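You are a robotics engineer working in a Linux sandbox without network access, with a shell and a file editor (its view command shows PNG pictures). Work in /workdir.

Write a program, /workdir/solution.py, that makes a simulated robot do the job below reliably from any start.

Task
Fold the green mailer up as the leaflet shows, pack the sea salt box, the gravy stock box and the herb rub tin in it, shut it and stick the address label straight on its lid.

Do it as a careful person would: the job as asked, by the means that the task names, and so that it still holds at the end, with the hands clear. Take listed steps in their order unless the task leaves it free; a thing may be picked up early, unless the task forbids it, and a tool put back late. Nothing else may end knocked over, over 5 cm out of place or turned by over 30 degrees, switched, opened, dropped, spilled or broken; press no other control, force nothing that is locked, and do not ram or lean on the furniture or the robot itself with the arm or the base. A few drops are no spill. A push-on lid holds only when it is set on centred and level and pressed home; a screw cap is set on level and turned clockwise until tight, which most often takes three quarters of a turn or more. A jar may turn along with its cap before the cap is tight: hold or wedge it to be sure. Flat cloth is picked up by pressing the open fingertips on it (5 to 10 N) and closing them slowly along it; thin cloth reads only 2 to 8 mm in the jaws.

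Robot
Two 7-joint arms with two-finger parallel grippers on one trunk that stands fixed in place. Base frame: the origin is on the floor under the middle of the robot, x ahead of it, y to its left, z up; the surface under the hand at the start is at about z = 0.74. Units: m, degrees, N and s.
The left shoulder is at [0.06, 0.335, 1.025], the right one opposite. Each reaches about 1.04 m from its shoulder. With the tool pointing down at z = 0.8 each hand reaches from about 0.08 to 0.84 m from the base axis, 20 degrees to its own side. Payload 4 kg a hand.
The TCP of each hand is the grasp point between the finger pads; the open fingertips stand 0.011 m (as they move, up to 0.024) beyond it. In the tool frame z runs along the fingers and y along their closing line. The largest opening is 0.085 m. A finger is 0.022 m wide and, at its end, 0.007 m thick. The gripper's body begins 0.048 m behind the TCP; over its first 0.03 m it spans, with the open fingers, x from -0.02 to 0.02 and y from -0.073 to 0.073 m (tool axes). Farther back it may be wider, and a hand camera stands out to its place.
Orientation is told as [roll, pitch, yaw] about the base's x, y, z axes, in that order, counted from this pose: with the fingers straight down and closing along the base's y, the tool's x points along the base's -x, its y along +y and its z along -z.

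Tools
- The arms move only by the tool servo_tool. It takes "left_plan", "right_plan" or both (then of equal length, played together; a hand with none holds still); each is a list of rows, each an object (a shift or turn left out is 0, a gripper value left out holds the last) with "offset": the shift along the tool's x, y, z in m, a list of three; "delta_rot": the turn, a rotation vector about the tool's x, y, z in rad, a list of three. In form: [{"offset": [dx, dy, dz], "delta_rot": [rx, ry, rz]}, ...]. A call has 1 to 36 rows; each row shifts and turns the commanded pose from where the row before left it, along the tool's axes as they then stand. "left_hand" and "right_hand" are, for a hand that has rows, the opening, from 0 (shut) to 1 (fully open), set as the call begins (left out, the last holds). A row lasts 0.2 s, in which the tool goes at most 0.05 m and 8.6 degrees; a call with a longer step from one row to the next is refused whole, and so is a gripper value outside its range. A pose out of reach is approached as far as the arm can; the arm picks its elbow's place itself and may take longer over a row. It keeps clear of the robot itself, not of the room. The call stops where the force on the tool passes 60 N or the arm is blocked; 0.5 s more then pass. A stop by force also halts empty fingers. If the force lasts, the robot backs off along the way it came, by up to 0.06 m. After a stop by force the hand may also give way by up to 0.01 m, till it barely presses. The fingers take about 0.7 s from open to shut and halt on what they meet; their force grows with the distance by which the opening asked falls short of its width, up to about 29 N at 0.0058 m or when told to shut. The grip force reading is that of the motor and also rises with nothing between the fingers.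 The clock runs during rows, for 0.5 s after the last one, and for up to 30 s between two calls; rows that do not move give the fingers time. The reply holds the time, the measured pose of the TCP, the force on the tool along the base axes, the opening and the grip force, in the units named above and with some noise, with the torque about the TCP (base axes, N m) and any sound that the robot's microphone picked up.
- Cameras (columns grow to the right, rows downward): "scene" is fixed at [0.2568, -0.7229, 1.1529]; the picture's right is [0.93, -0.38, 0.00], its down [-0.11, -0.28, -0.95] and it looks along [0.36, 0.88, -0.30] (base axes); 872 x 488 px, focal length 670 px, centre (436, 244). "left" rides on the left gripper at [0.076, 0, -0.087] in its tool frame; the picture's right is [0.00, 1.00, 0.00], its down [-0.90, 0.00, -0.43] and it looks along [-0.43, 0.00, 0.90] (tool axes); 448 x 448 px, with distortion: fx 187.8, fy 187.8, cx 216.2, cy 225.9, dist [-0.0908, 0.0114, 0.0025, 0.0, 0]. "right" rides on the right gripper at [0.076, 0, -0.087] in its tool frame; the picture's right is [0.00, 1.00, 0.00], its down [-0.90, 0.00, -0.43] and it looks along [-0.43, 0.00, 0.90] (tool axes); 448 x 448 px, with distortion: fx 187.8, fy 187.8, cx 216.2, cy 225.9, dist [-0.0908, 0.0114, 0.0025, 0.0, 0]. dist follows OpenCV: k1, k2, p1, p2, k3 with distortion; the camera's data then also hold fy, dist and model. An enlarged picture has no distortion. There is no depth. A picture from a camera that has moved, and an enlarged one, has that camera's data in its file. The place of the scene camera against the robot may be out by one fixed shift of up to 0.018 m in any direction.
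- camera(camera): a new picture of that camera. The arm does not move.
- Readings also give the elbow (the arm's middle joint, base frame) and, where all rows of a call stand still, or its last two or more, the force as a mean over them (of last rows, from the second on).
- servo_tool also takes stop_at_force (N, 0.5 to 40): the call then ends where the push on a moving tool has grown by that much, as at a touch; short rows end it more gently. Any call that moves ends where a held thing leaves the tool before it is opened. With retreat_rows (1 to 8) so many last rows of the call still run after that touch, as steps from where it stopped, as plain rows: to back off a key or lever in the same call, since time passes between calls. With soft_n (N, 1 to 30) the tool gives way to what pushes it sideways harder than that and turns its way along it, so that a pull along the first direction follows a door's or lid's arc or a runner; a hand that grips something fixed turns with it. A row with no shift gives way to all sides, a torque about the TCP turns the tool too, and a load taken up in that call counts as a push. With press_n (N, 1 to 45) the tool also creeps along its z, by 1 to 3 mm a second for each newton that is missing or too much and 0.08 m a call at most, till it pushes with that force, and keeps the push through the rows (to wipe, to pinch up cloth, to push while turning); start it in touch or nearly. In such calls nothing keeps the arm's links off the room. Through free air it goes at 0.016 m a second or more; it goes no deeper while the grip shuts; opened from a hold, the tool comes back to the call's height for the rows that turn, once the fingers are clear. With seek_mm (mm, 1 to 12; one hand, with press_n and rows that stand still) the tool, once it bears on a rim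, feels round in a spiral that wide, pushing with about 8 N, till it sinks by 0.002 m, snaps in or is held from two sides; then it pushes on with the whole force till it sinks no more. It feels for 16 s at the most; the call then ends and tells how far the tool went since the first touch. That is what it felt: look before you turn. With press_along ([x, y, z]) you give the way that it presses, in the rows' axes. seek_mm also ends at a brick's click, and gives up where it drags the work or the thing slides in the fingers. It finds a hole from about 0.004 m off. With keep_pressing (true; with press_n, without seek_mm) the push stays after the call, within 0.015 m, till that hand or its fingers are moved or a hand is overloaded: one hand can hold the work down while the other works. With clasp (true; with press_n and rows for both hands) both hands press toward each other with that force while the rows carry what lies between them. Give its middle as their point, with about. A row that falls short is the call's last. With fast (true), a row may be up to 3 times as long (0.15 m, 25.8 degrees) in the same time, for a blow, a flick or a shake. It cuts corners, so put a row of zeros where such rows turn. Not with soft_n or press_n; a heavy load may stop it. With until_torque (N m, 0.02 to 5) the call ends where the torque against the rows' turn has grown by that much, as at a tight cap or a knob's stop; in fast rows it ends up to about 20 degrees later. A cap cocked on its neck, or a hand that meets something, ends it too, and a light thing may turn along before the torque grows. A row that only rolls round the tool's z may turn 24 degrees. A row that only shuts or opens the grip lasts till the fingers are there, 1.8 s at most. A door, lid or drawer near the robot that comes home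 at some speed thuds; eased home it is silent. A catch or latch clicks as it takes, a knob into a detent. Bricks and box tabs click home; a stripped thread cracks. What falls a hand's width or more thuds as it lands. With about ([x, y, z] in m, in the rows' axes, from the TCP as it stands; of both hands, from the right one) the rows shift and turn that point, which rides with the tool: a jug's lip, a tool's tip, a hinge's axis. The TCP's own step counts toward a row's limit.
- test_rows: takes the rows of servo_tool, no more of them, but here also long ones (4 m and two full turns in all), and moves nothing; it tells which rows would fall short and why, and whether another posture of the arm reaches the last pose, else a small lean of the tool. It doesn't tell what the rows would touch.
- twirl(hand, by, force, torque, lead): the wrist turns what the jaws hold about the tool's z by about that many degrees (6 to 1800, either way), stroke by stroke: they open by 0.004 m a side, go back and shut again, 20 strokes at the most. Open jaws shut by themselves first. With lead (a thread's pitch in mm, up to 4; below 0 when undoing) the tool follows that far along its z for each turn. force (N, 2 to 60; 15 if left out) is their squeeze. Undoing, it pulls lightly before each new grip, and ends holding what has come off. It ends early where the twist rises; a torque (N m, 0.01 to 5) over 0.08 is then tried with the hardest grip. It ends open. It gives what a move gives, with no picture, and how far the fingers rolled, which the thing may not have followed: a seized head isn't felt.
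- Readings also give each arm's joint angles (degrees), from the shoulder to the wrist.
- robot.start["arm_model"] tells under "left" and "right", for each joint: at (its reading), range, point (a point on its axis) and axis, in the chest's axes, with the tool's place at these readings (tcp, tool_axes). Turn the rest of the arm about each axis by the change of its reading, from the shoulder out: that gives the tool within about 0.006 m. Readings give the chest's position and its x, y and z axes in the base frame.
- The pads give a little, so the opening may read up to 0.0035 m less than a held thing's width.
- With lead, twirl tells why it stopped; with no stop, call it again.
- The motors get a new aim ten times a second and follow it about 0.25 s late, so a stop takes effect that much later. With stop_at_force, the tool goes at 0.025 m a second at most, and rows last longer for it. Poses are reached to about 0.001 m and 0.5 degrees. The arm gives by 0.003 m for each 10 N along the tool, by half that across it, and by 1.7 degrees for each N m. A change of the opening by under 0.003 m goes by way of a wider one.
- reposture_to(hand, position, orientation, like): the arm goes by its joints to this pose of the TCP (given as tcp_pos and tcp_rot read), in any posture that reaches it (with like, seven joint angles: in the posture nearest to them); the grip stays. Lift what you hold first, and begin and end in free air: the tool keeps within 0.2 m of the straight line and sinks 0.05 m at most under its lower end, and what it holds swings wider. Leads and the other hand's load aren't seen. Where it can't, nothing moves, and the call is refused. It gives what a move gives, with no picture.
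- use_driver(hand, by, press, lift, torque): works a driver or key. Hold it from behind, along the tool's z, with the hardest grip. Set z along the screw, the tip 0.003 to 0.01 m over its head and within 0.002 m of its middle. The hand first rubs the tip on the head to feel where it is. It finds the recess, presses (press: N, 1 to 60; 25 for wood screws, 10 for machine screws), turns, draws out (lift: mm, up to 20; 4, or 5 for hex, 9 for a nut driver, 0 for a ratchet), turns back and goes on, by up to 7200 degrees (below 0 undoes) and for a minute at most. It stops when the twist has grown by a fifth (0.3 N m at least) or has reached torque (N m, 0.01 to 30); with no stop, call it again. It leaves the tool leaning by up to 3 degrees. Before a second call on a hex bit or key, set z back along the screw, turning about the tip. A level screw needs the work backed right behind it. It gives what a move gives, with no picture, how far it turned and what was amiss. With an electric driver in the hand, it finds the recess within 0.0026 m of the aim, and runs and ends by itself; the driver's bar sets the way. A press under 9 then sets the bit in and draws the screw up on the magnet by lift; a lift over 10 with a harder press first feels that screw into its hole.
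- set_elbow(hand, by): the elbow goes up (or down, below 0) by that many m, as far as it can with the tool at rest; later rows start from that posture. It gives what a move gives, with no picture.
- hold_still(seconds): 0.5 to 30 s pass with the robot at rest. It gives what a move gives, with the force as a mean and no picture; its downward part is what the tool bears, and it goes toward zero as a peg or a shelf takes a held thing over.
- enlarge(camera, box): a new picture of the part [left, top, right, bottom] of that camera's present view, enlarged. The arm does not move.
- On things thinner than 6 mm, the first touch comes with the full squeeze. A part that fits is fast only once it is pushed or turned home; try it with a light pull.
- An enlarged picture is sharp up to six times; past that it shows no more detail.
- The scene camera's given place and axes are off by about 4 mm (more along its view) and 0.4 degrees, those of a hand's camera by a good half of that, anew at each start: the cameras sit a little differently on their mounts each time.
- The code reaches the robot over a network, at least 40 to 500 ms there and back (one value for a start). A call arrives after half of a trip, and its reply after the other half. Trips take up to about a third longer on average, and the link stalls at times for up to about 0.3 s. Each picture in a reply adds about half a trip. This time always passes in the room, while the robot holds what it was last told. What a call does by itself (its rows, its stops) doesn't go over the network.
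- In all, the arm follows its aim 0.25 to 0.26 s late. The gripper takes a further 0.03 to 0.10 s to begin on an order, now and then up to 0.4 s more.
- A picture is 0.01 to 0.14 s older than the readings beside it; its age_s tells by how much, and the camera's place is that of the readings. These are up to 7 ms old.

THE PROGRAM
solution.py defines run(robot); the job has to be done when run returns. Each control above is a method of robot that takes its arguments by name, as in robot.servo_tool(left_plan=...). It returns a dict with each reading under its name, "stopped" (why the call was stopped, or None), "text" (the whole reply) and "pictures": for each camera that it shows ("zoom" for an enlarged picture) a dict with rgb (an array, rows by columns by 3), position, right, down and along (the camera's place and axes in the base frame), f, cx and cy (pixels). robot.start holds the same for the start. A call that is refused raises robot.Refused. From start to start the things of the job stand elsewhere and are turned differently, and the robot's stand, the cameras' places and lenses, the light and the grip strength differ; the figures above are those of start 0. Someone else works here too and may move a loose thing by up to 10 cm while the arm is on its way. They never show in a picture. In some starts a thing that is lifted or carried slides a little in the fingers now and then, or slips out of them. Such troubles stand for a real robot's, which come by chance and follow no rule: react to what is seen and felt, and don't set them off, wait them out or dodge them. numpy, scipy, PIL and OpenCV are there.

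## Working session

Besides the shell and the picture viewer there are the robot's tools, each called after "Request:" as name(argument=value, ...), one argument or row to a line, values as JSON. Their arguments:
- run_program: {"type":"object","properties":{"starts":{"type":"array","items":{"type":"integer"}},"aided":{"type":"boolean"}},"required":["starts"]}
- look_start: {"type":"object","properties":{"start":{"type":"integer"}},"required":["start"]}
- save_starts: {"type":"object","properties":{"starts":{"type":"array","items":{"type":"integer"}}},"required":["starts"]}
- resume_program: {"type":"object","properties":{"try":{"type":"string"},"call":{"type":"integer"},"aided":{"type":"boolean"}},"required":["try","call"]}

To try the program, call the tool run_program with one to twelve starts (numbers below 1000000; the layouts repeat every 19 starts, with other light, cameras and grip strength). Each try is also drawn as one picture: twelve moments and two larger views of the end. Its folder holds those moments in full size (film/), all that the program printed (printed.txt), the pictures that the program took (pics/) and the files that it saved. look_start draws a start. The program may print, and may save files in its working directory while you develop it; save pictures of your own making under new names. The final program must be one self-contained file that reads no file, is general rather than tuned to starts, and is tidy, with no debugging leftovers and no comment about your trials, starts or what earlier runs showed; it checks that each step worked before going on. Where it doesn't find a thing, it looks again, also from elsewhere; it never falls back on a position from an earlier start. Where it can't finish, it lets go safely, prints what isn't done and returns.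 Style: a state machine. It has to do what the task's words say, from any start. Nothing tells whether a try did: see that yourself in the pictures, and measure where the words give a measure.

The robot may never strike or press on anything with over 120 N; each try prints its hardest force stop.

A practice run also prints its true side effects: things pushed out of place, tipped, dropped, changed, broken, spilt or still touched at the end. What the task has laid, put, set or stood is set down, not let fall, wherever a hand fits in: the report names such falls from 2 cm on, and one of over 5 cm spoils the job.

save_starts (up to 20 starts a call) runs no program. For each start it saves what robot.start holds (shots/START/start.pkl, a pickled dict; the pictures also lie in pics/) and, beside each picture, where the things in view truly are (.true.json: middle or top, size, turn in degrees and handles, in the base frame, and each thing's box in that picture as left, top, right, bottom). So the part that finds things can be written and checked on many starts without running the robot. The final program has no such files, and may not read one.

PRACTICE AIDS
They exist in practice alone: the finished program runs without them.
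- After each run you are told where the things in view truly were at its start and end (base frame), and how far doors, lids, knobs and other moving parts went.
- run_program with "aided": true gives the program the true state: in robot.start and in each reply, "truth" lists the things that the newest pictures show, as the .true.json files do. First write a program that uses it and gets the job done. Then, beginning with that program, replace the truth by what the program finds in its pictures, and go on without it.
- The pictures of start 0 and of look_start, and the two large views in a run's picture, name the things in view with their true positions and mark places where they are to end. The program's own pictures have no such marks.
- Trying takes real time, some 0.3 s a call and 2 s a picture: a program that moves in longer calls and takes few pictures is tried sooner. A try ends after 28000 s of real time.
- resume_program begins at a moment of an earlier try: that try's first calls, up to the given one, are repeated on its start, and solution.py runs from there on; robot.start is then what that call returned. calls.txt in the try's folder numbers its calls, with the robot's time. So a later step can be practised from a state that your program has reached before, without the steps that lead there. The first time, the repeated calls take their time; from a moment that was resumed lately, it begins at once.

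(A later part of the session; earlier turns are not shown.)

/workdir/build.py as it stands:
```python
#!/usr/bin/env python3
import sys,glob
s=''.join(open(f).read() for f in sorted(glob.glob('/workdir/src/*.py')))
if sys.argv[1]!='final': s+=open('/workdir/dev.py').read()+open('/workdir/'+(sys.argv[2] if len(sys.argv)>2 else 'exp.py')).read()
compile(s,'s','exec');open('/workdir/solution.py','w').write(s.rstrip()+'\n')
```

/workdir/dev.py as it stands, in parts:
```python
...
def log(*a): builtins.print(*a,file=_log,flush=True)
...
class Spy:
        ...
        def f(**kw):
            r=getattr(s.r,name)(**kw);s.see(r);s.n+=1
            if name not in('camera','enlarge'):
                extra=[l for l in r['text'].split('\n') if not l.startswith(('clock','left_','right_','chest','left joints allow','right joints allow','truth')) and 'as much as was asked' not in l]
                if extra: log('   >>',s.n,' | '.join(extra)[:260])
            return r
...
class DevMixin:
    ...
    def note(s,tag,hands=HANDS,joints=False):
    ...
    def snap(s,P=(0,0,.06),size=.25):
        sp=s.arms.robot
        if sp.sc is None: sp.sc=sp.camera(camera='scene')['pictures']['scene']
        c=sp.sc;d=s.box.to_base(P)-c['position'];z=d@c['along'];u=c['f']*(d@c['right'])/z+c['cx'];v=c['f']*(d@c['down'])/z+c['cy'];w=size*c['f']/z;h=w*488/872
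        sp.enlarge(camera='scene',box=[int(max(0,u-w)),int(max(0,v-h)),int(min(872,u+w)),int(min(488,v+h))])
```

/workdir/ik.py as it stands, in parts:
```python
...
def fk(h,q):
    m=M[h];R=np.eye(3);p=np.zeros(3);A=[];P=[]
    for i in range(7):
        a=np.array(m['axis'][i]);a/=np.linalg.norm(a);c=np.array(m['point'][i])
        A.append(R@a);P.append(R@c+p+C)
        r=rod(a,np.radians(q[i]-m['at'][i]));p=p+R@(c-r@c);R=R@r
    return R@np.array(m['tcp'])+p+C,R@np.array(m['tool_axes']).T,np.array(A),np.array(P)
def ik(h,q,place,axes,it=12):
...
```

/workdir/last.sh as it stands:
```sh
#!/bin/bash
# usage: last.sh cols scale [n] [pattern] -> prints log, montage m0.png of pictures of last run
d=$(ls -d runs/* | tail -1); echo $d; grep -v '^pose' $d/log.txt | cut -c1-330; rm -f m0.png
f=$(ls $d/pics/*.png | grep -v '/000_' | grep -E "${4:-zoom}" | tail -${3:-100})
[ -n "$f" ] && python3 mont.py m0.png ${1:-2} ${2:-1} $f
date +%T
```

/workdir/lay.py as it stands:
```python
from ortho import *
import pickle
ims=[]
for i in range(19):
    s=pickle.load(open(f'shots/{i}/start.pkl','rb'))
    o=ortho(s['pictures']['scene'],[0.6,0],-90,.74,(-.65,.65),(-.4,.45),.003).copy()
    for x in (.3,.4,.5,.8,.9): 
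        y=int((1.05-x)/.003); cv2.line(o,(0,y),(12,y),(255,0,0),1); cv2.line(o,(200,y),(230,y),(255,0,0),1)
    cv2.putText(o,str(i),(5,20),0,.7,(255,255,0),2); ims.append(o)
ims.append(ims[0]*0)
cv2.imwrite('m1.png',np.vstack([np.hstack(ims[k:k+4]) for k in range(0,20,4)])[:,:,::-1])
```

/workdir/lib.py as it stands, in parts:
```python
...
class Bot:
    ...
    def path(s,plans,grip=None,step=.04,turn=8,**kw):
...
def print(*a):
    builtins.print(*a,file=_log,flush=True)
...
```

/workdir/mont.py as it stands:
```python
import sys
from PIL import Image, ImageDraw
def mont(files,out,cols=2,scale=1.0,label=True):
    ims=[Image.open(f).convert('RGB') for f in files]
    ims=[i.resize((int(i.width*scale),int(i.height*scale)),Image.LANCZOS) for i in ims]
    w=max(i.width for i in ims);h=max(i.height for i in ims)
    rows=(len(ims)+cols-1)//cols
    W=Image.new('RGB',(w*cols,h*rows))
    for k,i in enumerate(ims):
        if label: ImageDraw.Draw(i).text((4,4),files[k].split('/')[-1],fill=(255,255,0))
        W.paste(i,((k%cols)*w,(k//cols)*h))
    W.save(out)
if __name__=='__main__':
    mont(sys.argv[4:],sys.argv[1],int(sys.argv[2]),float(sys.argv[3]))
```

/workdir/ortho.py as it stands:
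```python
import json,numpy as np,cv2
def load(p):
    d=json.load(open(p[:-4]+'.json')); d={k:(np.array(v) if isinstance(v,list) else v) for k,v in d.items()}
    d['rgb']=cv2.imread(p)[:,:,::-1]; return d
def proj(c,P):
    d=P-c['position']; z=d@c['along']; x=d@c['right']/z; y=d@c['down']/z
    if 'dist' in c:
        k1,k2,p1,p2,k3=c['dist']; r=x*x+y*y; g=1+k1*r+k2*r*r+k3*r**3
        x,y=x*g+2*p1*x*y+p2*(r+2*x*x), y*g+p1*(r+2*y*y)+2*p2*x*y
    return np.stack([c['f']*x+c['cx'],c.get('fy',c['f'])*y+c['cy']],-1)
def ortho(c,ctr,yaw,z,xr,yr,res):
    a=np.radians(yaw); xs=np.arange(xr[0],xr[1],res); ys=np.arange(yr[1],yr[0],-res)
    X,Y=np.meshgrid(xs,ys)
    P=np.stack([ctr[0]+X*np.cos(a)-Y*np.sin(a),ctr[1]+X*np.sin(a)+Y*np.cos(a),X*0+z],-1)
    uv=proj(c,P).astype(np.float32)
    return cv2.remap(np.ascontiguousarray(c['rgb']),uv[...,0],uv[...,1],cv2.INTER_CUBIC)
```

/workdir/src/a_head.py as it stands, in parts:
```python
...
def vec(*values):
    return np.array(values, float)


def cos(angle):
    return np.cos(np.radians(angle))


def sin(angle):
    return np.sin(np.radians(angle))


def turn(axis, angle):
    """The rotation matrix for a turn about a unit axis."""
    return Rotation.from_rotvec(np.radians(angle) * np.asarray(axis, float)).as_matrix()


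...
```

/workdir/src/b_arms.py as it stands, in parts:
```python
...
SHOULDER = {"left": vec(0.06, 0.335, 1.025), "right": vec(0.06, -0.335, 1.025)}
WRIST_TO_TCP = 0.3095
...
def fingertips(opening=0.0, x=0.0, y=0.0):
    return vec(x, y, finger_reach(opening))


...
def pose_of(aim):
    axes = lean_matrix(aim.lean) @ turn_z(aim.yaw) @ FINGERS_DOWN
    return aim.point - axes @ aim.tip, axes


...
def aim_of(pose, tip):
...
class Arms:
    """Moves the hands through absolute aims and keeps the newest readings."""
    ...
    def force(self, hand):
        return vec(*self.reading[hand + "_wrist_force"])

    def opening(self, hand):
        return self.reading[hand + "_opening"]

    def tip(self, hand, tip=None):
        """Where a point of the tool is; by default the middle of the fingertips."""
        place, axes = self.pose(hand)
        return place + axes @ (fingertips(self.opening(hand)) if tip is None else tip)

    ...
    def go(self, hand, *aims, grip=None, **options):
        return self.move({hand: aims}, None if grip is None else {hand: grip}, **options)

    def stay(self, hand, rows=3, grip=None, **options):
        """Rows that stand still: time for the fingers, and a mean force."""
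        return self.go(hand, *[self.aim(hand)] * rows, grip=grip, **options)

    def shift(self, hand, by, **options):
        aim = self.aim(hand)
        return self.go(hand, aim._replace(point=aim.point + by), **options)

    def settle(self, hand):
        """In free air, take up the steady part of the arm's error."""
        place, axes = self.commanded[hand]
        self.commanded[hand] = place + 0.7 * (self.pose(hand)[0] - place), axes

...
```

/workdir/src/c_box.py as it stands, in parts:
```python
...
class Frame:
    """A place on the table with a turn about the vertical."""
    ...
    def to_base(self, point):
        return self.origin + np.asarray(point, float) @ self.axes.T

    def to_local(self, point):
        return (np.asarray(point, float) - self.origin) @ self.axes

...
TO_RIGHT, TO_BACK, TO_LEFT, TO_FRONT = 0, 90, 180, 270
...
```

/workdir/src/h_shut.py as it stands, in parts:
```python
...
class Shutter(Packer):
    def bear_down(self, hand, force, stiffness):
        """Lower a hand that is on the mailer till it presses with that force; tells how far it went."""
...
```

Request:
resume_program(
  try="runs/046_start4",
  call=273,
  aided=true,
)

```text
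start 4: the program ran to its end; ended at 482 s after 26 calls; force stops 0; side effects: kit label is still touched; picture: runs/057_start4/film.png
truly, at the start (base frame, m): green mailer middle [0.52, 0.013, 0.741], turned -88.0 degrees; sea salt box middle [0.458, 0.334, 0.749], turned -66.0 degrees; green mailer inside top [0.524, 0.013, 0.743], turned -88.0 degrees; gravy stock box middle [0.584, 0.317, 0.748], turned -162.0 degrees; herb rub tin middle [0.677, 0.42, 0.749], turned -176.0 degrees; address label middle [0.627, -0.317, 0.815], turned -104.0 degrees; green mailer right wall top middle [0.527, -0.162, 0.741], turned to 0.0 degrees (shut 90.0, open 0.0); green mailer right outer wall middle [0.526, -0.122, 0.741], turned to -0.0 degrees (shut 90.0, open 0.0); green mailer right inner wall middle [0.529, -0.201, 0.741], turned to 0.0 degrees (shut 90.0, open 0.0); green mailer right front ear middle [0.431, -0.112, 0.741], turned to -0.0 degrees (shut 90.0, open 0.0); green mailer right back ear middle [0.619, -0.104, 0.741], turned to 0.0 degrees (shut 90.0, open 0.0); label feeder middle [0.663, -0.326, 0.777], turned -104.0 degrees; green mailer front wall middle [0.425, 0.009, 0.741], turned to -0.0 degrees (shut 90.0, open 0.0); green mailer back wall middle [0.616, 0.017, 0.741], turned to -0.0 degrees (shut 90.0, open 0.0); green mailer right lid wing middle [0.714, -0.093, 0.741], turned to 0.0 degrees (shut 90.0, open 0.0); green mailer left inner wall middle [0.511, 0.227, 0.741], turned to 0.0 degrees (shut 90.0, open 0.0)
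truly, at the end (base frame, m): sea salt box middle [0.458, 0.334, 0.749], turned -66.0 degrees; gravy stock box middle [0.584, 0.317, 0.748], turned -162.0 degrees; herb rub tin middle [0.677, 0.42, 0.749], turned -176.0 degrees; address label middle [0.614, -0.313, 0.835], turned -102.0 degrees; label feeder middle [0.663, -0.326, 0.777], turned -104.0 degrees; green mailer right wall top middle [0.452, -0.1, 0.815], turned to 81.1 degrees (shut 90.0, open 0.0); green mailer right outer wall middle [0.452, -0.104, 0.778], turned to 89.7 degrees (shut 90.0, open 0.0); green mailer right inner wall middle [0.452, -0.097, 0.78], turned to 98.3 degrees (shut 90.0, open 0.0); green mailer lid middle [0.45, -0.005, 0.812], turned to 91.2 degrees (shut 90.0, open 0.0); green mailer left wall top middle [0.447, 0.09, 0.816], turned to 73.2 degrees (shut 90.0, open 0.0); green mailer front wall middle [0.39, -0.007, 0.778], turned to 89.2 degrees (shut 90.0, open 0.0); green mailer left outer wall middle [0.447, 0.093, 0.778], turned to 89.8 degrees (shut 90.0, open 0.0)
truly, parts that move: green mailer right wall top turns from 90 (shut) to 0 (open) degrees: 0 at the start, 0 to 81.1 on the way, 81.1 at the end; green mailer right outer wall turns from 90 (shut) to 0 (open) degrees: -0 at the start, -0 to 89.7 on the way, 89.7 at the end; green mailer right inner wall turns from 90 (shut) to 0 (open) degrees: 0 at the start, 0 to 98.3 on the way, 98.3 at the end; green mailer right front ear turns from 90 (shut) to 0 (open) degrees: -0 at the start, -0 to -0 on the way, -0 at the end; green mailer right back ear turns from 90 (shut) to 0 (open) degrees: 0 at the start, 0 to 0 on the way, 0 at the end; green mailer front wall turns from 90 (shut) to 0 (open) degrees: -0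 at the start, -0 to 89.2 on the way, 89.2 at the end; green mailer back wall turns from 90 (shut) to 0 (open) degrees: -0 at the start, -0 to -0 on the way, -0 at the end; green mailer right lid wing turns from 90 (shut) to 0 (open) degrees: 0 at the start, 0 to 0 on the way, 0 at the end
```

```bash
cd /workdir && ./last.sh 2 0.7 6
```

```text
runs/057_start4
grip 50 [-0.01   -0.0415  0.    ] 6 True [0. 0. 0.] 0 0 [0.814, 0.816] F [-1.1  0.1  1. ] 0.0004 [  0.  37. -38.] 0
   pull (0, -0.003, 0) 9 True [0. 0. 0.] 0 0 [0.814, 0.816] F [-2.7  5.8 -0.3] 0.0004 [  0.  37. -38.] 0
   pull (0, -0.002, 0.006) 11 True [-0.  1.  1.] 0 0 [0.815, 0.818] F [ -0.7   2.8 -12.5] 0.0004 [  0.  37. -37.] 0
grip 55 [ 0.026 -0.036  0.   ] 18 True [0. 0. 0.] 0 0 [0.814, 0.816] F [ 0.  -0.2  1.9] 0.0006 [  0.  37. -38.] 0
   pull (0, -0.003, 0) 21 True [0. 0. 0.] 0 0 [0.814, 0.816] F [-2.1  7.6  4.4] 0.0006 [  0.  37. -38.] 0
   pull (0, -0.002, 0.006) 23 True [-0. -2.  4.] 0 5 [0.815, 0.822] F [0.1 0.1 0.2] 0.0006 [  0.  37. -38.] 0
   lifted 25 True [ -1. -14.  20.] 2 21 [0.815, 0.854] F [ 0.3 -0.8 -0.8] 0.0006 [  0.  37. -38.] 0
21:58:06
```

View /workdir/m0.png

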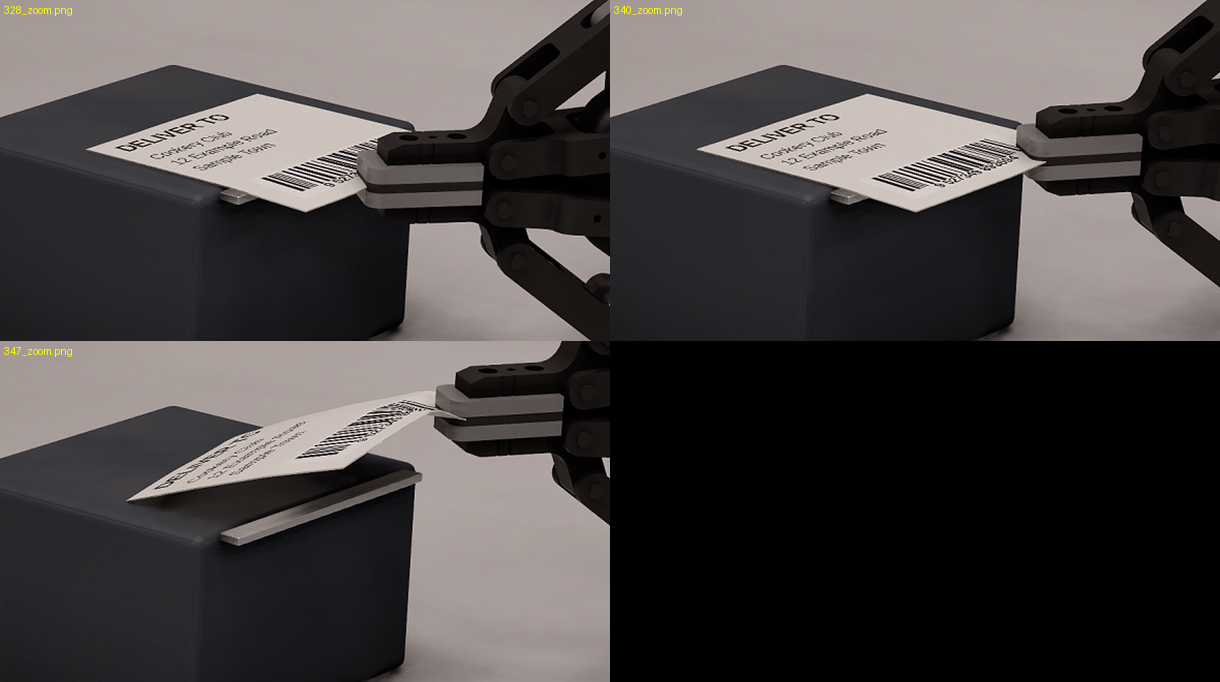

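```bash
cd /workdir; python3 lay.py >/dev/null 2>&1; python3 - <<'EOF'
import json
for n in range(19):
    T={}
    for c in ('scene','left','right'):
        for x in json.load(open(f'/workdir/shots/{n}/pics/000_{c}.true.json'))['things']: T[x['name']]=x
    l=T.get('address label');m=T.get('green mailer')
    print(n,l and (l['centre'],l['yaw']),m['centre'],m['yaw'],[ (T[k]['centre'][:2],T[k]['yaw']) for k in ('sea salt box','gravy stock box','herb rub tin') if k in T])
EOF
```

```text
0 ([0.693, -0.25, 0.815], -96.0) [0.474, 0.119, 0.741] -81.0 [([0.483, 0.575], -89.0), ([0.614, 0.458], 16.0), ([0.524, 0.415], 77.0)]
1 ([0.599, -0.37, 0.815], -56.0) [0.569, 0.026, 0.741] -122.0 [([0.58, 0.273], 98.0), ([0.56, 0.386], 72.0), ([0.879, 0.314], 19.0)]
2 ([0.637, -0.264, 0.815], -84.0) [0.391, 0.046, 0.741] -69.0 [([0.394, 0.42], 15.0), ([0.493, 0.38], 147.0), ([0.619, 0.333], -29.0)]
3 ([0.587, -0.286, 0.815], -96.0) [0.528, 0.033, 0.741] -89.0 [([0.39, 0.292], -86.0), ([0.488, 0.372], 174.0), ([0.386, 0.44], -158.0)]
4 ([0.627, -0.317, 0.815], -104.0) [0.52, 0.013, 0.741] -88.0 [([0.458, 0.334], -66.0), ([0.584, 0.317], -162.0), ([0.677, 0.42], -176.0)]
5 ([0.494, -0.283, 0.815], -63.0) [0.585, 0.111, 0.741] 117.0 [([0.405, 0.52], 82.0), ([0.425, 0.409], 94.0), ([0.538, 0.444], 37.0)]
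6 ([0.479, -0.437, 0.815], -88.0) [0.518, 0.023, 0.741] -107.0 [([0.465, 0.297], -60.0), ([0.795, 0.326], 29.0), ([0.724, 0.207], -166.0)]
7 ([0.526, -0.335, 0.815], -71.0) [0.537, 0.071, 0.741] 154.0 [([0.46, 0.409], 14.0), ([0.752, 0.367], 18.0), ([0.598, 0.28], -122.0)]
8 ([0.745, -0.177, 0.815], -54.0) [0.543, 0.122, 0.741] -84.0 [([0.47, 0.452], -162.0), ([0.641, 0.392], 119.0), ([0.748, 0.399], 120.0)]
9 ([0.471, -0.339, 0.815], -102.0) [0.529, 0.019, 0.741] -128.0 [([0.426, 0.298], 66.0), ([0.422, 0.401], -75.0), ([0.574, 0.435], -144.0)]
10 ([0.499, -0.379, 0.815], -67.0) [0.435, 0.092, 0.741] -123.0 [([0.599, 0.389], 16.0), ([0.679, 0.233], -37.0), ([0.44, 0.379], 61.0)]
11 ([0.649, -0.319, 0.815], -121.0) [0.465, -0.044, 0.741] -71.0 [([0.469, 0.341], 151.0), ([0.677, 0.326], 53.0), ([0.627, 0.22], -37.0)]
12 ([0.571, -0.269, 0.815], -95.0) [0.532, 0.039, 0.741] -48.0 [([0.534, 0.357], 157.0), ([0.669, 0.413], 62.0), ([0.407, 0.476], -27.0)]
13 ([0.596, -0.207, 0.815], -67.0) [0.424, 0.156, 0.741] -104.0 [([0.6, 0.41], -17.0), ([0.607, 0.312], 93.0), ([0.51, 0.481], -93.0)]
14 ([0.58, -0.266, 0.815], -85.0) [0.437, 0.085, 0.741] -84.0 [([0.411, 0.442], 136.0), ([0.713, 0.315], -171.0), ([0.633, 0.386], 92.0)]
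15 ([0.647, -0.315, 0.815], -107.0) [0.491, 0.055, 0.741] -78.0 [([0.466, 0.453], 35.0), ([0.615, 0.319], -159.0), ([0.768, 0.376], -111.0)]
16 ([0.551, -0.327, 0.815], -123.0) [0.518, 0.01, 0.741] -94.0 [([0.378, 0.234], -21.0), ([0.689, 0.361], 57.0), ([0.572, 0.444], 95.0)]
17 ([0.591, -0.462, 0.815], -80.0) [0.431, -0.027, 0.741] -106.0 [([0.462, 0.327], 31.0), ([0.622, 0.177], 160.0), ([0.685, 0.289], -159.0)]
18 ([0.554, -0.369, 0.815], -98.0) [0.43, 0.027, 0.741] -79.0 [([0.586, 0.306], 106.0), ([0.355, 0.345], -8.0), ([0.443, 0.452], 105.0)]
```

```bash
cd /workdir && cat > exp.py <<'EOF'
HIDE='lbe lfe rbe rfe lo ro li ri lt rt lw rw F B'.split()
class D(DevMixin,Shutter): pass
def run(robot):
    d=D(Arms(Spy(robot)));a=d.arms;sp=a.robot;sp.camera(camera='scene');b=d.box=Frame(.449,-.005,.74,-89)
    def lab(tag,fr,cam='scene'):
        sp.camera(camera=cam);t=sp.T['address label'];log(tag,sp.n,'address label' in sp.fresh,(fr.to_local(t['centre'])*1e3).round(),round(t['yaw']-fr.yaw),t['tilt'],((vec(*t['foot_top_z'])-fr.origin[2])*1e3).round(),'F',(a.force('right')@fr.axes).round(1),'L',(a.force('left')@fr.axes).round(1),a.opening('right'),sp.T['label feeder']['tilt'],sp.T['lid']['now'],(b.to_local(sp.T['lid']['centre'])*1e3).round())
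    try:
        a.go('left',b.aim((-.3,0.05,.25),TO_LEFT))
        t=sp.T['address label'];fr=Frame(*t['centre'],t['yaw'])
        al=80;g=vec(.026,-.037,0);P=vec(.0153,-.0153,0)
        def hold(f,off=(0,0,0),A=0,B=0):
            aim=f.aim((0,0,0),al,90*vec(sin(al),-cos(al)))
            pl,ax=pose_of(aim);R=turn(f.axes[:,1],-A)@turn(f.axes[:,0],-B)
            return aim_of((f.to_base(P+off)+R@f.axes@(g-P)-R@ax@fingertips(),R@ax),fingertips())
        a.go('right',hold(fr,(.05,-.04,.03)),hold(fr,(0,-.025,0)),grip=.016);a.settle('right');a.go('right',hold(fr),step=.015)
        a.stay('right',4,grip=0);lab('grip',fr)
        for w in (1,2,3,4,5,6,8):
            a.go('right',*[hold(fr,(0,0,w/1000))]*3,step=.004);lab(f' up {w}',fr)
        a.go('right',hold(fr,(0,-.01,.04)),hold(fr,(0,-.02,.1)),step=.02);lab('hanging',fr)
        T=Frame(*b.to_base((.03,.003,.076)),b.yaw)
        a.go('right',hold(T,(0,0,.1)));lab('over',T);d.snap(b.to_local(T.origin)+[0,0,.04],.15)
        a.go('right',hold(T,(0,0,.09),20));a.settle('right');lab('tilted',T)
        for w in (70,60,50,40,30,20,12,8,5):
            a.go('right',*[hold(T,(0,0,w/1000),20)]*2,step=.01);lab(f' down {w}',T)
            if w in (60,40,20,5): d.snap(b.to_local(T.origin)+[0,0,.02],.13)
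            if np.linalg.norm(a.force('right'))>12: break
        a.stay('right',4,grip=.01);lab('open',T);d.snap(b.to_local(T.origin)+[0,0,.02],.13)
        a.shift('right',b.axes@vec(.05,-.02,.02),step=.01);lab('out',T);d.snap(b.to_local(T.origin)+[0,0,.02],.13)
    except Trouble as e: log('TROUBLE',e);d.snap();d.note('end',joints=True)
EOF
./build.py dev
```

```text
(no output)
```

Request:
resume_program(
  try="runs/046_start4",
  call=273,
  aided=true,
)

```text
start 4: the program ran to its end; ended at 499 s after 55 calls; force stops 0; side effects: kit label is still touched; picture: runs/058_start4/film.png
truly, at the start (base frame, m): green mailer middle [0.52, 0.013, 0.741], turned -88.0 degrees; sea salt box middle [0.458, 0.334, 0.749], turned -66.0 degrees; green mailer inside top [0.524, 0.013, 0.743], turned -88.0 degrees; gravy stock box middle [0.584, 0.317, 0.748], turned -162.0 degrees; herb rub tin middle [0.677, 0.42, 0.749], turned -176.0 degrees; address label middle [0.627, -0.317, 0.815], turned -104.0 degrees; green mailer right wall top middle [0.527, -0.162, 0.741], turned to 0.0 degrees (shut 90.0, open 0.0); green mailer right outer wall middle [0.526, -0.122, 0.741], turned to -0.0 degrees (shut 90.0, open 0.0); green mailer right inner wall middle [0.529, -0.201, 0.741], turned to 0.0 degrees (shut 90.0, open 0.0); green mailer right front ear middle [0.431, -0.112, 0.741], turned to -0.0 degrees (shut 90.0, open 0.0); green mailer right back ear middle [0.619, -0.104, 0.741], turned to 0.0 degrees (shut 90.0, open 0.0); label feeder middle [0.663, -0.326, 0.777], turned -104.0 degrees; green mailer front wall middle [0.425, 0.009, 0.741], turned to -0.0 degrees (shut 90.0, open 0.0); green mailer back wall middle [0.616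, 0.017, 0.741], turned to -0.0 degrees (shut 90.0, open 0.0); green mailer right lid wing middle [0.714, -0.093, 0.741], turned to 0.0 degrees (shut 90.0, open 0.0); green mailer left inner wall middle [0.511, 0.227, 0.741], turned to 0.0 degrees (shut 90.0, open 0.0)
truly, at the end (base frame, m): sea salt box middle [0.458, 0.334, 0.749], turned -66.0 degrees; gravy stock box middle [0.584, 0.317, 0.748], turned -162.0 degrees; herb rub tin middle [0.677, 0.42, 0.749], turned -176.0 degrees; address label middle [0.433, -0.087, 0.833], turned -91.0 degrees; green mailer right wall top middle [0.432, -0.157, 0.815], turned to 81.1 degrees (shut 90.0, open 0.0); green mailer right front ear middle [0.399, -0.158, 0.777], turned to 89.5 degrees (shut 90.0, open 0.0); green mailer right lid wing middle [0.434, -0.15, 0.785], turned to 89.2 degrees (shut 90.0, open 0.0); green mailer right inner wall middle [0.432, -0.154, 0.78], turned to 98.3 degrees (shut 90.0, open 0.0); green mailer right outer wall middle [0.433, -0.161, 0.778], turned to 89.7 degrees (shut 90.0, open 0.0); green mailer lid middle [0.431, -0.062, 0.812], turned to 91.2 degrees (shut 90.0, open 0.0); green mailer front wall middle [0.371, -0.063, 0.778], turned to 89.2 degrees (shut 90.0, open 0.0); green mailer tuck flap middle [0.374, -0.063, 0.777], turned to 88.4 degrees (shut 90.0, open 0.0); green mailer back wall middle [0.489, -0.061, 0.778], turned to 91.0 degrees (shut 90.0, open 0.0); green mailer left wall top middle [0.429, 0.033, 0.816], turned to 73.2 degrees (shut 90.0, open 0.0); green mailer left inner wall middle [0.429, 0.029, 0.78], turned to 106.0 degrees (shut 90.0, open 0.0); green mailer left outer wall middle [0.429, 0.036, 0.778], turned to 89.8 degrees (shut 90.0, open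 0.0)
truly, parts that move: green mailer right wall top turns from 90 (shut) to 0 (open) degrees: 0 at the start, 0 to 81.1 on the way, 81.1 at the end; green mailer right outer wall turns from 90 (shut) to 0 (open) degrees: -0 at the start, -0 to 89.7 on the way, 89.7 at the end; green mailer right inner wall turns from 90 (shut) to 0 (open) degrees: 0 at the start, 0 to 98.3 on the way, 98.3 at the end; green mailer right front ear turns from 90 (shut) to 0 (open) degrees: -0 at the start, -0 to 89.5 on the way, 89.5 at the end; green mailer right back ear turns from 90 (shut) to 0 (open) degrees: 0 at the start, 0 to 0 on the way, 0 at the end; green mailer front wall turns from 90 (shut) to 0 (open) degrees: -0 at the start, -0 to 89.2 on the way, 89.2 at the end; green mailer back wall turns from 90 (shut) to 0 (open) degrees: -0 at the start, -0 to 91 on the way, 91 at the end; green mailer right lid wing turns from 90 (shut) to 0 (open) degrees: 0 at the start, 0 to 89.2 on the way, 89.2 at the end
```

```bash
cd /workdir && ./last.sh 2 0.7 8
```

```text
runs/058_start4
grip 6 True [0. 0. 0.] 0 0 [-1.  1.] F [ 1.5 -0.7 -0.5] L [ 0.6 -0.3  0. ] 0.0004 0 91.2 [ 0.  1. 72.]
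 up 1 8 True [0. 0. 0.] -1 0 [-1.  1.] F [-0.9  1.3 -0.1] L [-0.4  0.2 -0.2] 0.0004 0 91.2 [ 0.  1. 72.]
 up 2 10 True [0. 0. 0.] -1 0 [-1.  2.] F [-1.2 -0.2 -3.6] L [ 0.5 -0.4 -0.1] 0.0004 0 91.2 [ 0.  1. 72.]
 up 3 12 True [-1. -0.  3.] -1 10 [-1.  6.] F [-1.8  1.2 -0.9] L [ 0.5  0.3 -0.7] 0.0004 0 91.2 [ 0.  1. 72.]
 up 4 14 True [-1. -0.  2.] -1 6 [-1.  4.] F [-0.9  3.  -0.1] L [-0.2  0.1  0.5] 0.0004 0 91.2 [ 0.  1. 72.]
 up 5 16 True [-1. -0.  2.] -1 8 [-1.  5.] F [-1.9  3.3 -0.9] L [-0.4  0.5  0. ] 0.0004 0 91.2 [ 0.  1. 72.]
 up 6 18 True [-1. -0.  3.] -1 10 [-1.  6.] F [-0.9  2.5 -0.8] L [0.5 0.6 0.1] 0.0004 0 91.2 [ 0.  1. 72.]
 up 8 20 True [-1. -0.  4.] -1 13 [-1.  8.] F [-2.7  3.  -0.3] L [-0.6  0.5 -0.3] 0.0004 0 91.2 [ 0.  1. 72.]
hanging 22 True [ -1. -27.  87.] 3 22 [ 66. 108.] F [-0.6 -0.7 -0.4] L [-0.5  0.2  0.7] 0.0004 0 91.2 [ 0.  1. 72.]
over 24 True [ 1. -2. 89.] 2 22 [ 67. 110.] F [-0.2  0.1 -0.1] L [0.  0.4 0.8] 0.0004 0 91.2 [ 0.  1. 72.]
tilted 27 True [ 6. -3. 70.] 2 34 [ 40. 100.] F [1.  0.7 0.4] L [ 1.4 -0.4  0.1] 0.0004 0 91.2 [ 0.  1. 72.]
 down 70 29 True [ 4. -5. 49.] 2 34 [20. 79.] F [-0.8  0.4  0.1] L [-0.4 -0.1 -0.1] 0.0004 0 91.2 [ 0.  1. 72.]
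 down 60 31 True [ 4. -5. 39.] 2 34 [ 9. 69.] F [ 0.2 -0.  -0.9] L [ 0.4 -0.3 -0.2] 0.0004 0 91.2 [ 0.  1. 72.]
 down 50 34 True [ 3. -5. 30.] 2 34 [ 0. 60.] F [ 0.1  0.6 -0.3] L [-0.1  0.4  0.7] 0.0004 0 91.2 [ 0.  1. 72.]
 down 40 36 True [ 2. -4. 25.] 1 29 [-1. 50.] F [-0.3 -0.3 -0.2] L [-0.5  0.  -1.5] 0.0004 0 91.2 [ 0.  1. 72.]
 down 30 39 True [ 1. -3. 20.] 0 25 [ 0. 40.] F [ 0.7  0.2 -0.3] L [ 0.6 -0.5  1.1] 0.0004 0 91.2 [ 0.  1. 72.]
 down 20 41 True [ 0. -2. 14.] -1 20 [-2. 30.] F [ 0.3 -0.4 -0.2] L [-0.2 -0.5 -0.2] 0.0004 0 91.2 [ 0.  1. 72.]
 down 12 44 True [-2. -2.  9.] -1 14 [-3. 22.] F [-0.1  0.1 -0.5] L [ 0.4 -0.3  0.4] 0.0004 0 91.2 [ 0.  1. 72.]
 down 8 46 True [-3. -1.  7.] -1 11 [-4. 18.] F [-0.7 -0.7 -1.2] L [-0.  -0.3 -0.2] 0.0004 0 91.2 [ 0.  1. 72.]
 down 5 48 True [-2. -0.  6.] 0 9 [-4. 16.] F [ 1.4  0.3 -0.5] L [0.6 0.4 1.8] 0.0004 0 91.2 [ 0.  1. 72.]
open 51 True [-2. -0.  5.] 0 6 [-4. 14.] F [-1.3  0.1  4.6] L [-0.1  0.3 -0.5] 0.0091 0 91.3 [ 1.  1. 72.]
out 54 True [ 52. -20.  17.] -2 30 [-4. 38.] F [-0.2  0.4  0.9] L [0.3 0.7 1.1] 0.0101 0 91.2 [ 57. -19.  72.]
22:03:50
```

View /workdir/m0.png

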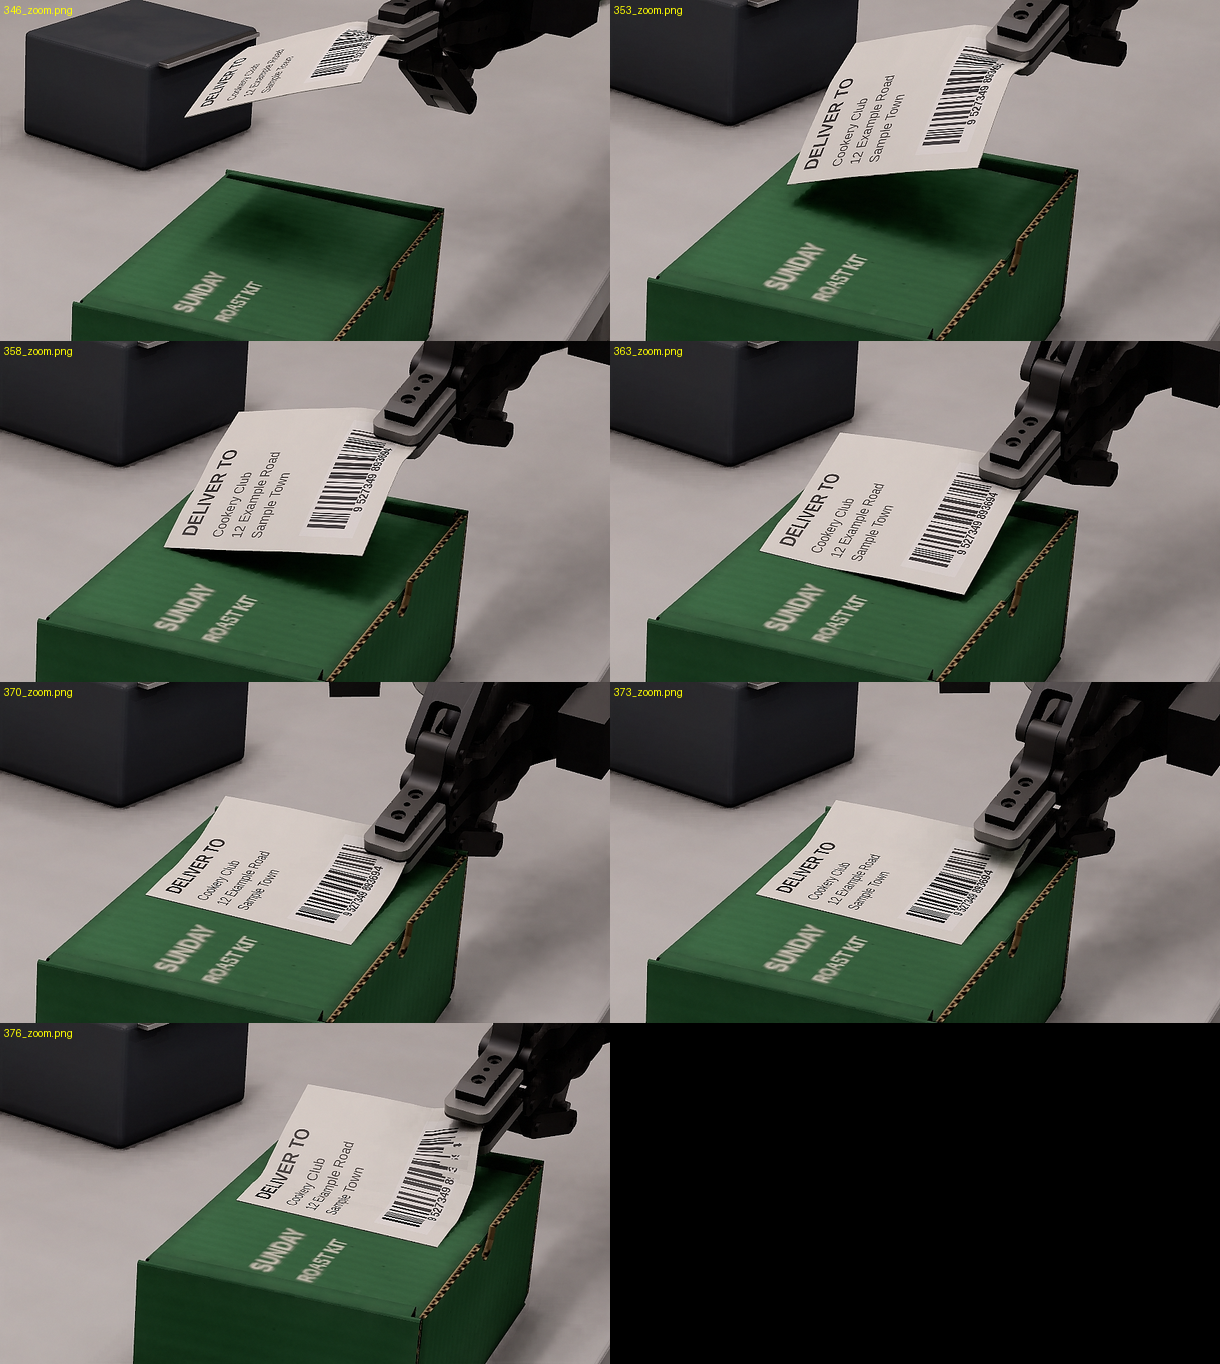

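```bash
cd /workdir && cat > exp.py <<'EOF'
HIDE='lbe lfe rbe rfe lo ro li ri lt rt lw rw F B'.split()
class D(DevMixin,Shutter): pass
def run(robot):
    d=D(Arms(Spy(robot)));a=d.arms;sp=a.robot;sp.camera(camera='scene');b=d.box=Frame(.449,-.005,.74,-89)
    def lab(tag,fr,cam='scene'):
        sp.camera(camera=cam);t=sp.T['address label'];log(tag,sp.n,'address label' in sp.fresh,(fr.to_local(t['centre'])*1e3).round(),round(t['yaw']-fr.yaw),t['tilt'],((vec(*t['foot_top_z'])-fr.origin[2])*1e3).round(),'F',(a.force('right')@fr.axes).round(1),'L',(a.force('left')@fr.axes).round(1),a.opening('right'),sp.T['lid']['now'],(b.to_local(sp.T['lid']['centre'])*1e3).round(),(fr.to_local(a.tip('left'))*1e3).round())
    try:
        a.go('left',b.aim((-.3,0.05,.25),TO_LEFT))
        t=sp.T['address label'];fr=Frame(*t['centre'],t['yaw'])
        al=55;g=vec(.028,-.037,0);P=vec(.0153,-.0153,0)
        def hold(f,off=(0,0,0),A=0,B=0):
            aim=f.aim((0,0,0),al,90*vec(sin(al),-cos(al)))
            pl,ax=pose_of(aim);R=turn(f.axes[:,1],-A)@turn(f.axes[:,0],-B)
            return aim_of((f.to_base(P+off)+R@f.axes@(g-P)-R@ax@fingertips(),R@ax),fingertips())
        a.go('right',hold(fr,(.05,-.04,.03)),hold(fr,(0,-.025,0)),grip=.016);a.settle('right');a.go('right',hold(fr),step=.015)
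        a.stay('right',4,grip=0);lab('grip',fr)
        a.go('right',hold(fr,(0,0,.01)),step=.003);lab('peeled',fr)
        a.go('right',hold(fr,(-.005,0,.04)),hold(fr,(0,-.02,.1)),step=.012);lab('hanging',fr)
        T=Frame(*b.to_base((.03,.003,.074)),b.yaw)
        A,B=35,35
        a.go('right',hold(T,(0,0,.11),A,B));a.settle('right');lab('tilted',T);d.note('q',['right'],True);d.snap(b.to_local(T.origin)+[0,0,.04],.15)
        for w in (70,55,40,25,12,3):
            a.go('right',*[hold(T,(0,0,w/1000),A,B)]*2,step=.01);lab(f' down {w}',T)
            if w in (55,3): d.snap(b.to_local(T.origin)+[0,0,.02],.13)
            if np.linalg.norm(a.force('right'))>12: break
        L=lambda u,v,w: T.aim((u,v,w),TO_BACK,(-40,10))
        a.go('left',L(-.06,0,.08),L(0,.003,.015),grip=0);a.settle('left');a.go('left',*[L(0,.003,-.003)]*2,step=.005);d.bear_down('left',10,2000);lab('held',T)
        d.snap(b.to_local(T.origin)+[0,0,.02],.13)
        a.stay('right',4,grip=.008);lab('open',T)
        back=-pose_of(hold(T,(0,0,0),A,B))[1][:,2];back[2]=0.2
        for k in range(6):
            a.shift('right',back*(.003 if k<4 else .012),step=.01);lab('out',T)
        d.snap(b.to_local(T.origin)+[0,0,.02],.13)
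        a.shift('right',back*.1+[0,0,.03]);a.shift('left',vec(0,0,.05));lab('gone',T)
        d.snap(b.to_local(T.origin)+[0,0,.02],.13)
    except Trouble as e: log('TROUBLE',e);d.snap();d.note('end',joints=True)
EOF
./build.py dev
```

```text
(no output)
```

Request:
resume_program(
  try="runs/046_start4",
  call=273,
  aided=true,
)

```text
start 4: the program ran to its end; ended at 470 s after 13 calls; force stops 0; side effects: kit label is still touched; picture: runs/059_start4/film.png
truly, at the start (base frame, m): green mailer middle [0.52, 0.013, 0.741], turned -88.0 degrees; sea salt box middle [0.458, 0.334, 0.749], turned -66.0 degrees; green mailer inside top [0.524, 0.013, 0.743], turned -88.0 degrees; gravy stock box middle [0.584, 0.317, 0.748], turned -162.0 degrees; herb rub tin middle [0.677, 0.42, 0.749], turned -176.0 degrees; address label middle [0.627, -0.317, 0.815], turned -104.0 degrees; green mailer right wall top middle [0.527, -0.162, 0.741], turned to 0.0 degrees (shut 90.0, open 0.0); green mailer right outer wall middle [0.526, -0.122, 0.741], turned to -0.0 degrees (shut 90.0, open 0.0); green mailer right inner wall middle [0.529, -0.201, 0.741], turned to 0.0 degrees (shut 90.0, open 0.0); green mailer right front ear middle [0.431, -0.112, 0.741], turned to -0.0 degrees (shut 90.0, open 0.0); green mailer right back ear middle [0.619, -0.104, 0.741], turned to 0.0 degrees (shut 90.0, open 0.0); label feeder middle [0.663, -0.326, 0.777], turned -104.0 degrees; green mailer front wall middle [0.425, 0.009, 0.741], turned to -0.0 degrees (shut 90.0, open 0.0); green mailer back wall middle [0.616, 0.017, 0.741], turned to -0.0 degrees (shut 90.0, open 0.0); green mailer right lid wing middle [0.714, -0.093, 0.741], turned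 to 0.0 degrees (shut 90.0, open 0.0); green mailer left inner wall middle [0.511, 0.227, 0.741], turned to 0.0 degrees (shut 90.0, open 0.0)
truly, at the end (base frame, m): green mailer middle [0.449, -0.005, 0.741], turned -89.0 degrees; sea salt box middle [0.458, 0.334, 0.749], turned -66.0 degrees; gravy stock box middle [0.584, 0.317, 0.748], turned -162.0 degrees; herb rub tin middle [0.677, 0.42, 0.749], turned -176.0 degrees; address label middle [0.537, -0.194, 0.897], turned -97.0 degrees; green mailer right wall top middle [0.452, -0.1, 0.815], turned to 81.1 degrees (shut 90.0, open 0.0); green mailer right outer wall middle [0.452, -0.104, 0.778], turned to 89.7 degrees (shut 90.0, open 0.0); green mailer right inner wall middle [0.452, -0.097, 0.78], turned to 98.3 degrees (shut 90.0, open 0.0); green mailer lid middle [0.45, -0.005, 0.812], turned to 91.2 degrees (shut 90.0, open 0.0); label feeder middle [0.663, -0.326, 0.777], turned -104.0 degrees; green mailer back wall middle [0.508, -0.004, 0.778], turned to 91.0 degrees (shut 90.0, open 0.0); green mailer tuck flap middle [0.393, -0.006, 0.777], turned to 88.4 degrees (shut 90.0, open 0.0); green mailer front wall middle [0.39, -0.007, 0.778], turned to 89.2 degrees (shut 90.0, open 0.0); green mailer left wall top middle [0.447, 0.09, 0.816], turned to 73.2 degrees (shut 90.0, open 0.0); green mailer left outer wall middle [0.447, 0.093, 0.778], turned to 89.8 degrees (shut 90.0, open 0.0); green mailer left inner wall middle [0.447, 0.086, 0.78], turned to 106.0 degrees (shut 90.0, open 0.0)
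truly, parts that move: green mailer right wall top turns from 90 (shut) to 0 (open) degrees: 0 at the start, 0 to 81.1 on the way, 81.1 at the end; green mailer right outer wall turns from 90 (shut) to 0 (open) degrees: -0 at the start, -0 to 89.7 on the way, 89.7 at the end; green mailer right inner wall turns from 90 (shut) to 0 (open) degrees: 0 at the start, 0 to 98.3 on the way, 98.3 at the end; green mailer right front ear turns from 90 (shut) to 0 (open) degrees: -0 at the start, -0 to -0 on the way, -0 at the end; green mailer right back ear turns from 90 (shut) to 0 (open) degrees: 0 at the start, 0 to 0 on the way, 0 at the end; green mailer front wall turns from 90 (shut) to 0 (open) degrees: -0 at the start, -0 to 89.2 on the way, 89.2 at the end; green mailer back wall turns from 90 (shut) to 0 (open) degrees: -0 at the start, -0 to 91 on the way, 91 at the end; green mailer right lid wing turns from 90 (shut) to 0 (open) degrees: 0 at the start, 0 to 0 on the way, 0 at the end
```

```bash
cd /workdir && ./last.sh 2 0.6 8
```

```text
runs/059_start4
grip 6 True [0. 0. 0.] 0 0 [-1.  1.] F [-0.9 -1.   0.5] L [ 0.6 -0.3  0. ] 0.0004 91.2 [ 0.  1. 72.] [-562. -279.  177.]
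peeled 8 True [-1. -1.  6.] 0 8 [ 0. 12.] F [-0.2  0.3 -0.1] L [ 0.4 -0.3  0.2] 0.0004 91.2 [ 0.  1. 72.] [-562. -279.  177.]
hanging 10 True [  1. -26.  88.] 3 22 [ 67. 108.] F [ 0.3  0.5 -0.2] L [-0.   0.1 -0.9] 0.0004 91.2 [ 0.  1. 72.] [-562. -279.  177.]
   >> 11 right hand out of reach, approached as far as the arm can: row 4 (row 4: joint 4 at its end (1 is at the shoulder); short by 0.026 m and 4.0 degrees)
TROUBLE the right hand could not reach its aim
end #13 t470 l[-300,48,252] F[0.6,-0.5,-1.2] o0 [28,20,32,90,-11,73,-84] r[207,52,186] F[0.5,0.6,0.4] o0 [-69,76,-78,145,-8,-30,-2] box[0,0,1] y0 t0 L=91 T=88
22:14:02
```

View /workdir/m0.png

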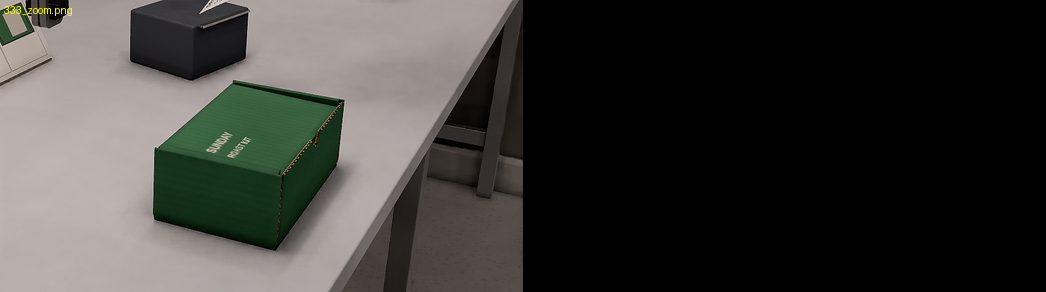

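```bash
cd /workdir && cat ik.py && cat > /tmp/r.py <<'EOF'
import sys,json,glob;sys.path.insert(0,'/workdir')
exec(''.join(open(f).read() for f in sorted(glob.glob('/workdir/src/[abc]*.py'))))
import ik
for q in ([-69,76,-78,145,-8,-30,-2],[-60,70,-68,145,-19,-55,-6],[0,20,0,145,0,0,0],[0,20,90,145,0,0,0],[0,20,0,10,0,0,0],[0,20,0,29,0,0,0]):
    r=ik.fk('right',np.array(q,float));p,ax=r[0],r[1];print(q,np.linalg.norm(p-WRIST_TO_TCP*ax[:,2]-SHOULDER['right']))
g=vec(.028,-.037,0);P=vec(.0153,-.0153,0)
def hold(f,al,off=(0,0,0),A=0,B=0):
    aim=f.aim((0,0,0),al,90*vec(sin(al),-cos(al)))
    pl,ax=pose_of(aim);R=turn(f.axes[:,1],-A)@turn(f.axes[:,0],-B)
    return (f.to_base(P+off)+R@f.axes@(g-P)-R@ax@fingertips(),R@ax)
def wd(p): return np.linalg.norm(p[0]-WRIST_TO_TCP*p[1][:,2]-SHOULDER['right'])
for n in range(19):
    T={}
    for c in ('scene','left','right'):
        for x in json.load(open(f'/workdir/shots/{n}/pics/000_{c}.true.json'))['things']: T[x['name']]=x
    l=T['address label'];f=Frame(*l['centre'],l['yaw'])
    print(n,[int(wd(hold(f,al))*1e3) for al in (30,40,50,60,70,80,90)])
for x,y in ((.38,0),(.44,0),(.5,0),(.44,.08),(.44,-.08),(.55,0.05)):
    f=Frame(x+.003,y-.03,.814,-90)
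    print(x,y,[[int(wd(hold(f,al,(0,0,w),22))*1e3) for al in (40,50,60,70,80,90)] for w in (0,.08)])
EOF
python3 /tmp/r.py
```

```text
import numpy as np,pickle
from scipy.spatial.transform import Rotation as Ro
M=pickle.load(open('/workdir/shots/4/start.pkl','rb'))['arm_model']
C=np.array([0,0,1.025])
def rod(a,t):
    K=np.array([[0,-a[2],a[1]],[a[2],0,-a[0]],[-a[1],a[0],0]]);return np.eye(3)+np.sin(t)*K+(1-np.cos(t))*K@K
def fk(h,q):
    m=M[h];R=np.eye(3);p=np.zeros(3);A=[];P=[]
    for i in range(7):
        a=np.array(m['axis'][i]);a/=np.linalg.norm(a);c=np.array(m['point'][i])
        A.append(R@a);P.append(R@c+p+C)
        r=rod(a,np.radians(q[i]-m['at'][i]));p=p+R@(c-r@c);R=R@r
    return R@np.array(m['tcp'])+p+C,R@np.array(m['tool_axes']).T,np.array(A),np.array(P)
def ik(h,q,place,axes,it=12):
    q=np.array(q,float);lim=np.array(M[h]['range'])
    for k in range(it):
        p,R,A,P=fk(h,q);e=np.r_[place-p,.3*Ro.from_matrix(axes@R.T).as_rotvec()]
        J=np.vstack([np.cross(A,p-P).T,.3*A.T]);Ji=J.T@np.linalg.inv(J@J.T+1e-4*np.eye(6))
        g=np.zeros(7);g[:3]=np.cross(A[:3],P[3]-P[:3])[:,2]
        dq=Ji@e+(np.eye(7)-Ji@J)@g*(.5 if k<it-3 else 0)
        q=np.clip(q+np.degrees(dq)*min(1,.3/max(np.abs(dq).max(),1e-9)),lim[:,0],lim[:,1])
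    p,R,_,_=fk(h,q);return q,np.linalg.norm(place-p),np.degrees(Ro.from_matrix(axes@R.T).magnitude())
[-69, 76, -78, 145, -8, -30, -2] 0.233243480842012
[-60, 70, -68, 145, -19, -55, -6] 0.2341464837155361
[0, 20, 0, 145, 0, 0, 0] 0.24336159668315713
[0, 20, 90, 145, 0, 0, 0] 0.24868223693565927
[0, 20, 0, 10, 0, 0, 0] 0.7324486085935987
[0, 20, 0, 29, 0, 0, 0] 0.7122830258394126
0 [364, 400, 445, 495, 548, 602, 655]
1 [574, 624, 672, 716, 756, 791, 821]
2 [378, 425, 477, 529, 582, 632, 680]
3 [299, 338, 384, 434, 485, 536, 585]
4 [306, 340, 383, 432, 484, 536, 588]
5 [413, 460, 507, 552, 594, 633, 667]
6 [386, 433, 480, 525, 568, 608, 644]
7 [421, 470, 518, 565, 609, 649, 685]
8 [606, 661, 715, 768, 818, 864, 906]
9 [250, 286, 328, 372, 418, 463, 506]
10 [461, 509, 554, 597, 637, 672, 703]
11 [297, 302, 324, 360, 405, 455, 507]
12 [287, 325, 370, 420, 470, 521, 569]
13 [416, 467, 519, 571, 620, 667, 711]
14 [335, 381, 431, 482, 533, 582, 628]
15 [311, 340, 381, 428, 479, 532, 584]
16 [238, 241, 261, 295, 338, 385, 434]
17 [494, 546, 597, 646, 691, 733, 770]
18 [312, 357, 405, 455, 505, 553, 599]
0.38 0 [[151, 137, 154, 193, 244, 298], [96, 88, 121, 172, 229, 287]]
0.44 0 [[174, 176, 204, 248, 301, 356], [128, 141, 180, 232, 289, 347]]
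0.5 0 [[211, 225, 258, 305, 358, 415], [176, 198, 240, 292, 349, 407]]
0.44 0.08 [[222, 210, 223, 257, 304, 358], [188, 181, 201, 241, 293, 349]]
0.44 -0.08 [[155, 176, 215, 265, 318, 372], [101, 140, 193, 249, 307, 363]]
0.55 0.05 [[269, 280, 311, 355, 407, 463], [242, 260, 295, 344, 398, 456]]
```

```bash
cd /workdir && sed -i 's/al=55;g=vec(.028,-.037,0)/al=80;g=vec(.027,-.037,0)/; s/A,B=35,35/A,B=22,0/; s/hold(T,(0,0,.11),A,B)/hold(T,(0,0,.09),A,B)/; s/for w in (70,55,40,25,12,3)/for w in (55,30,12,3)/' exp.py && ./build.py dev
```

```text
(no output)
```

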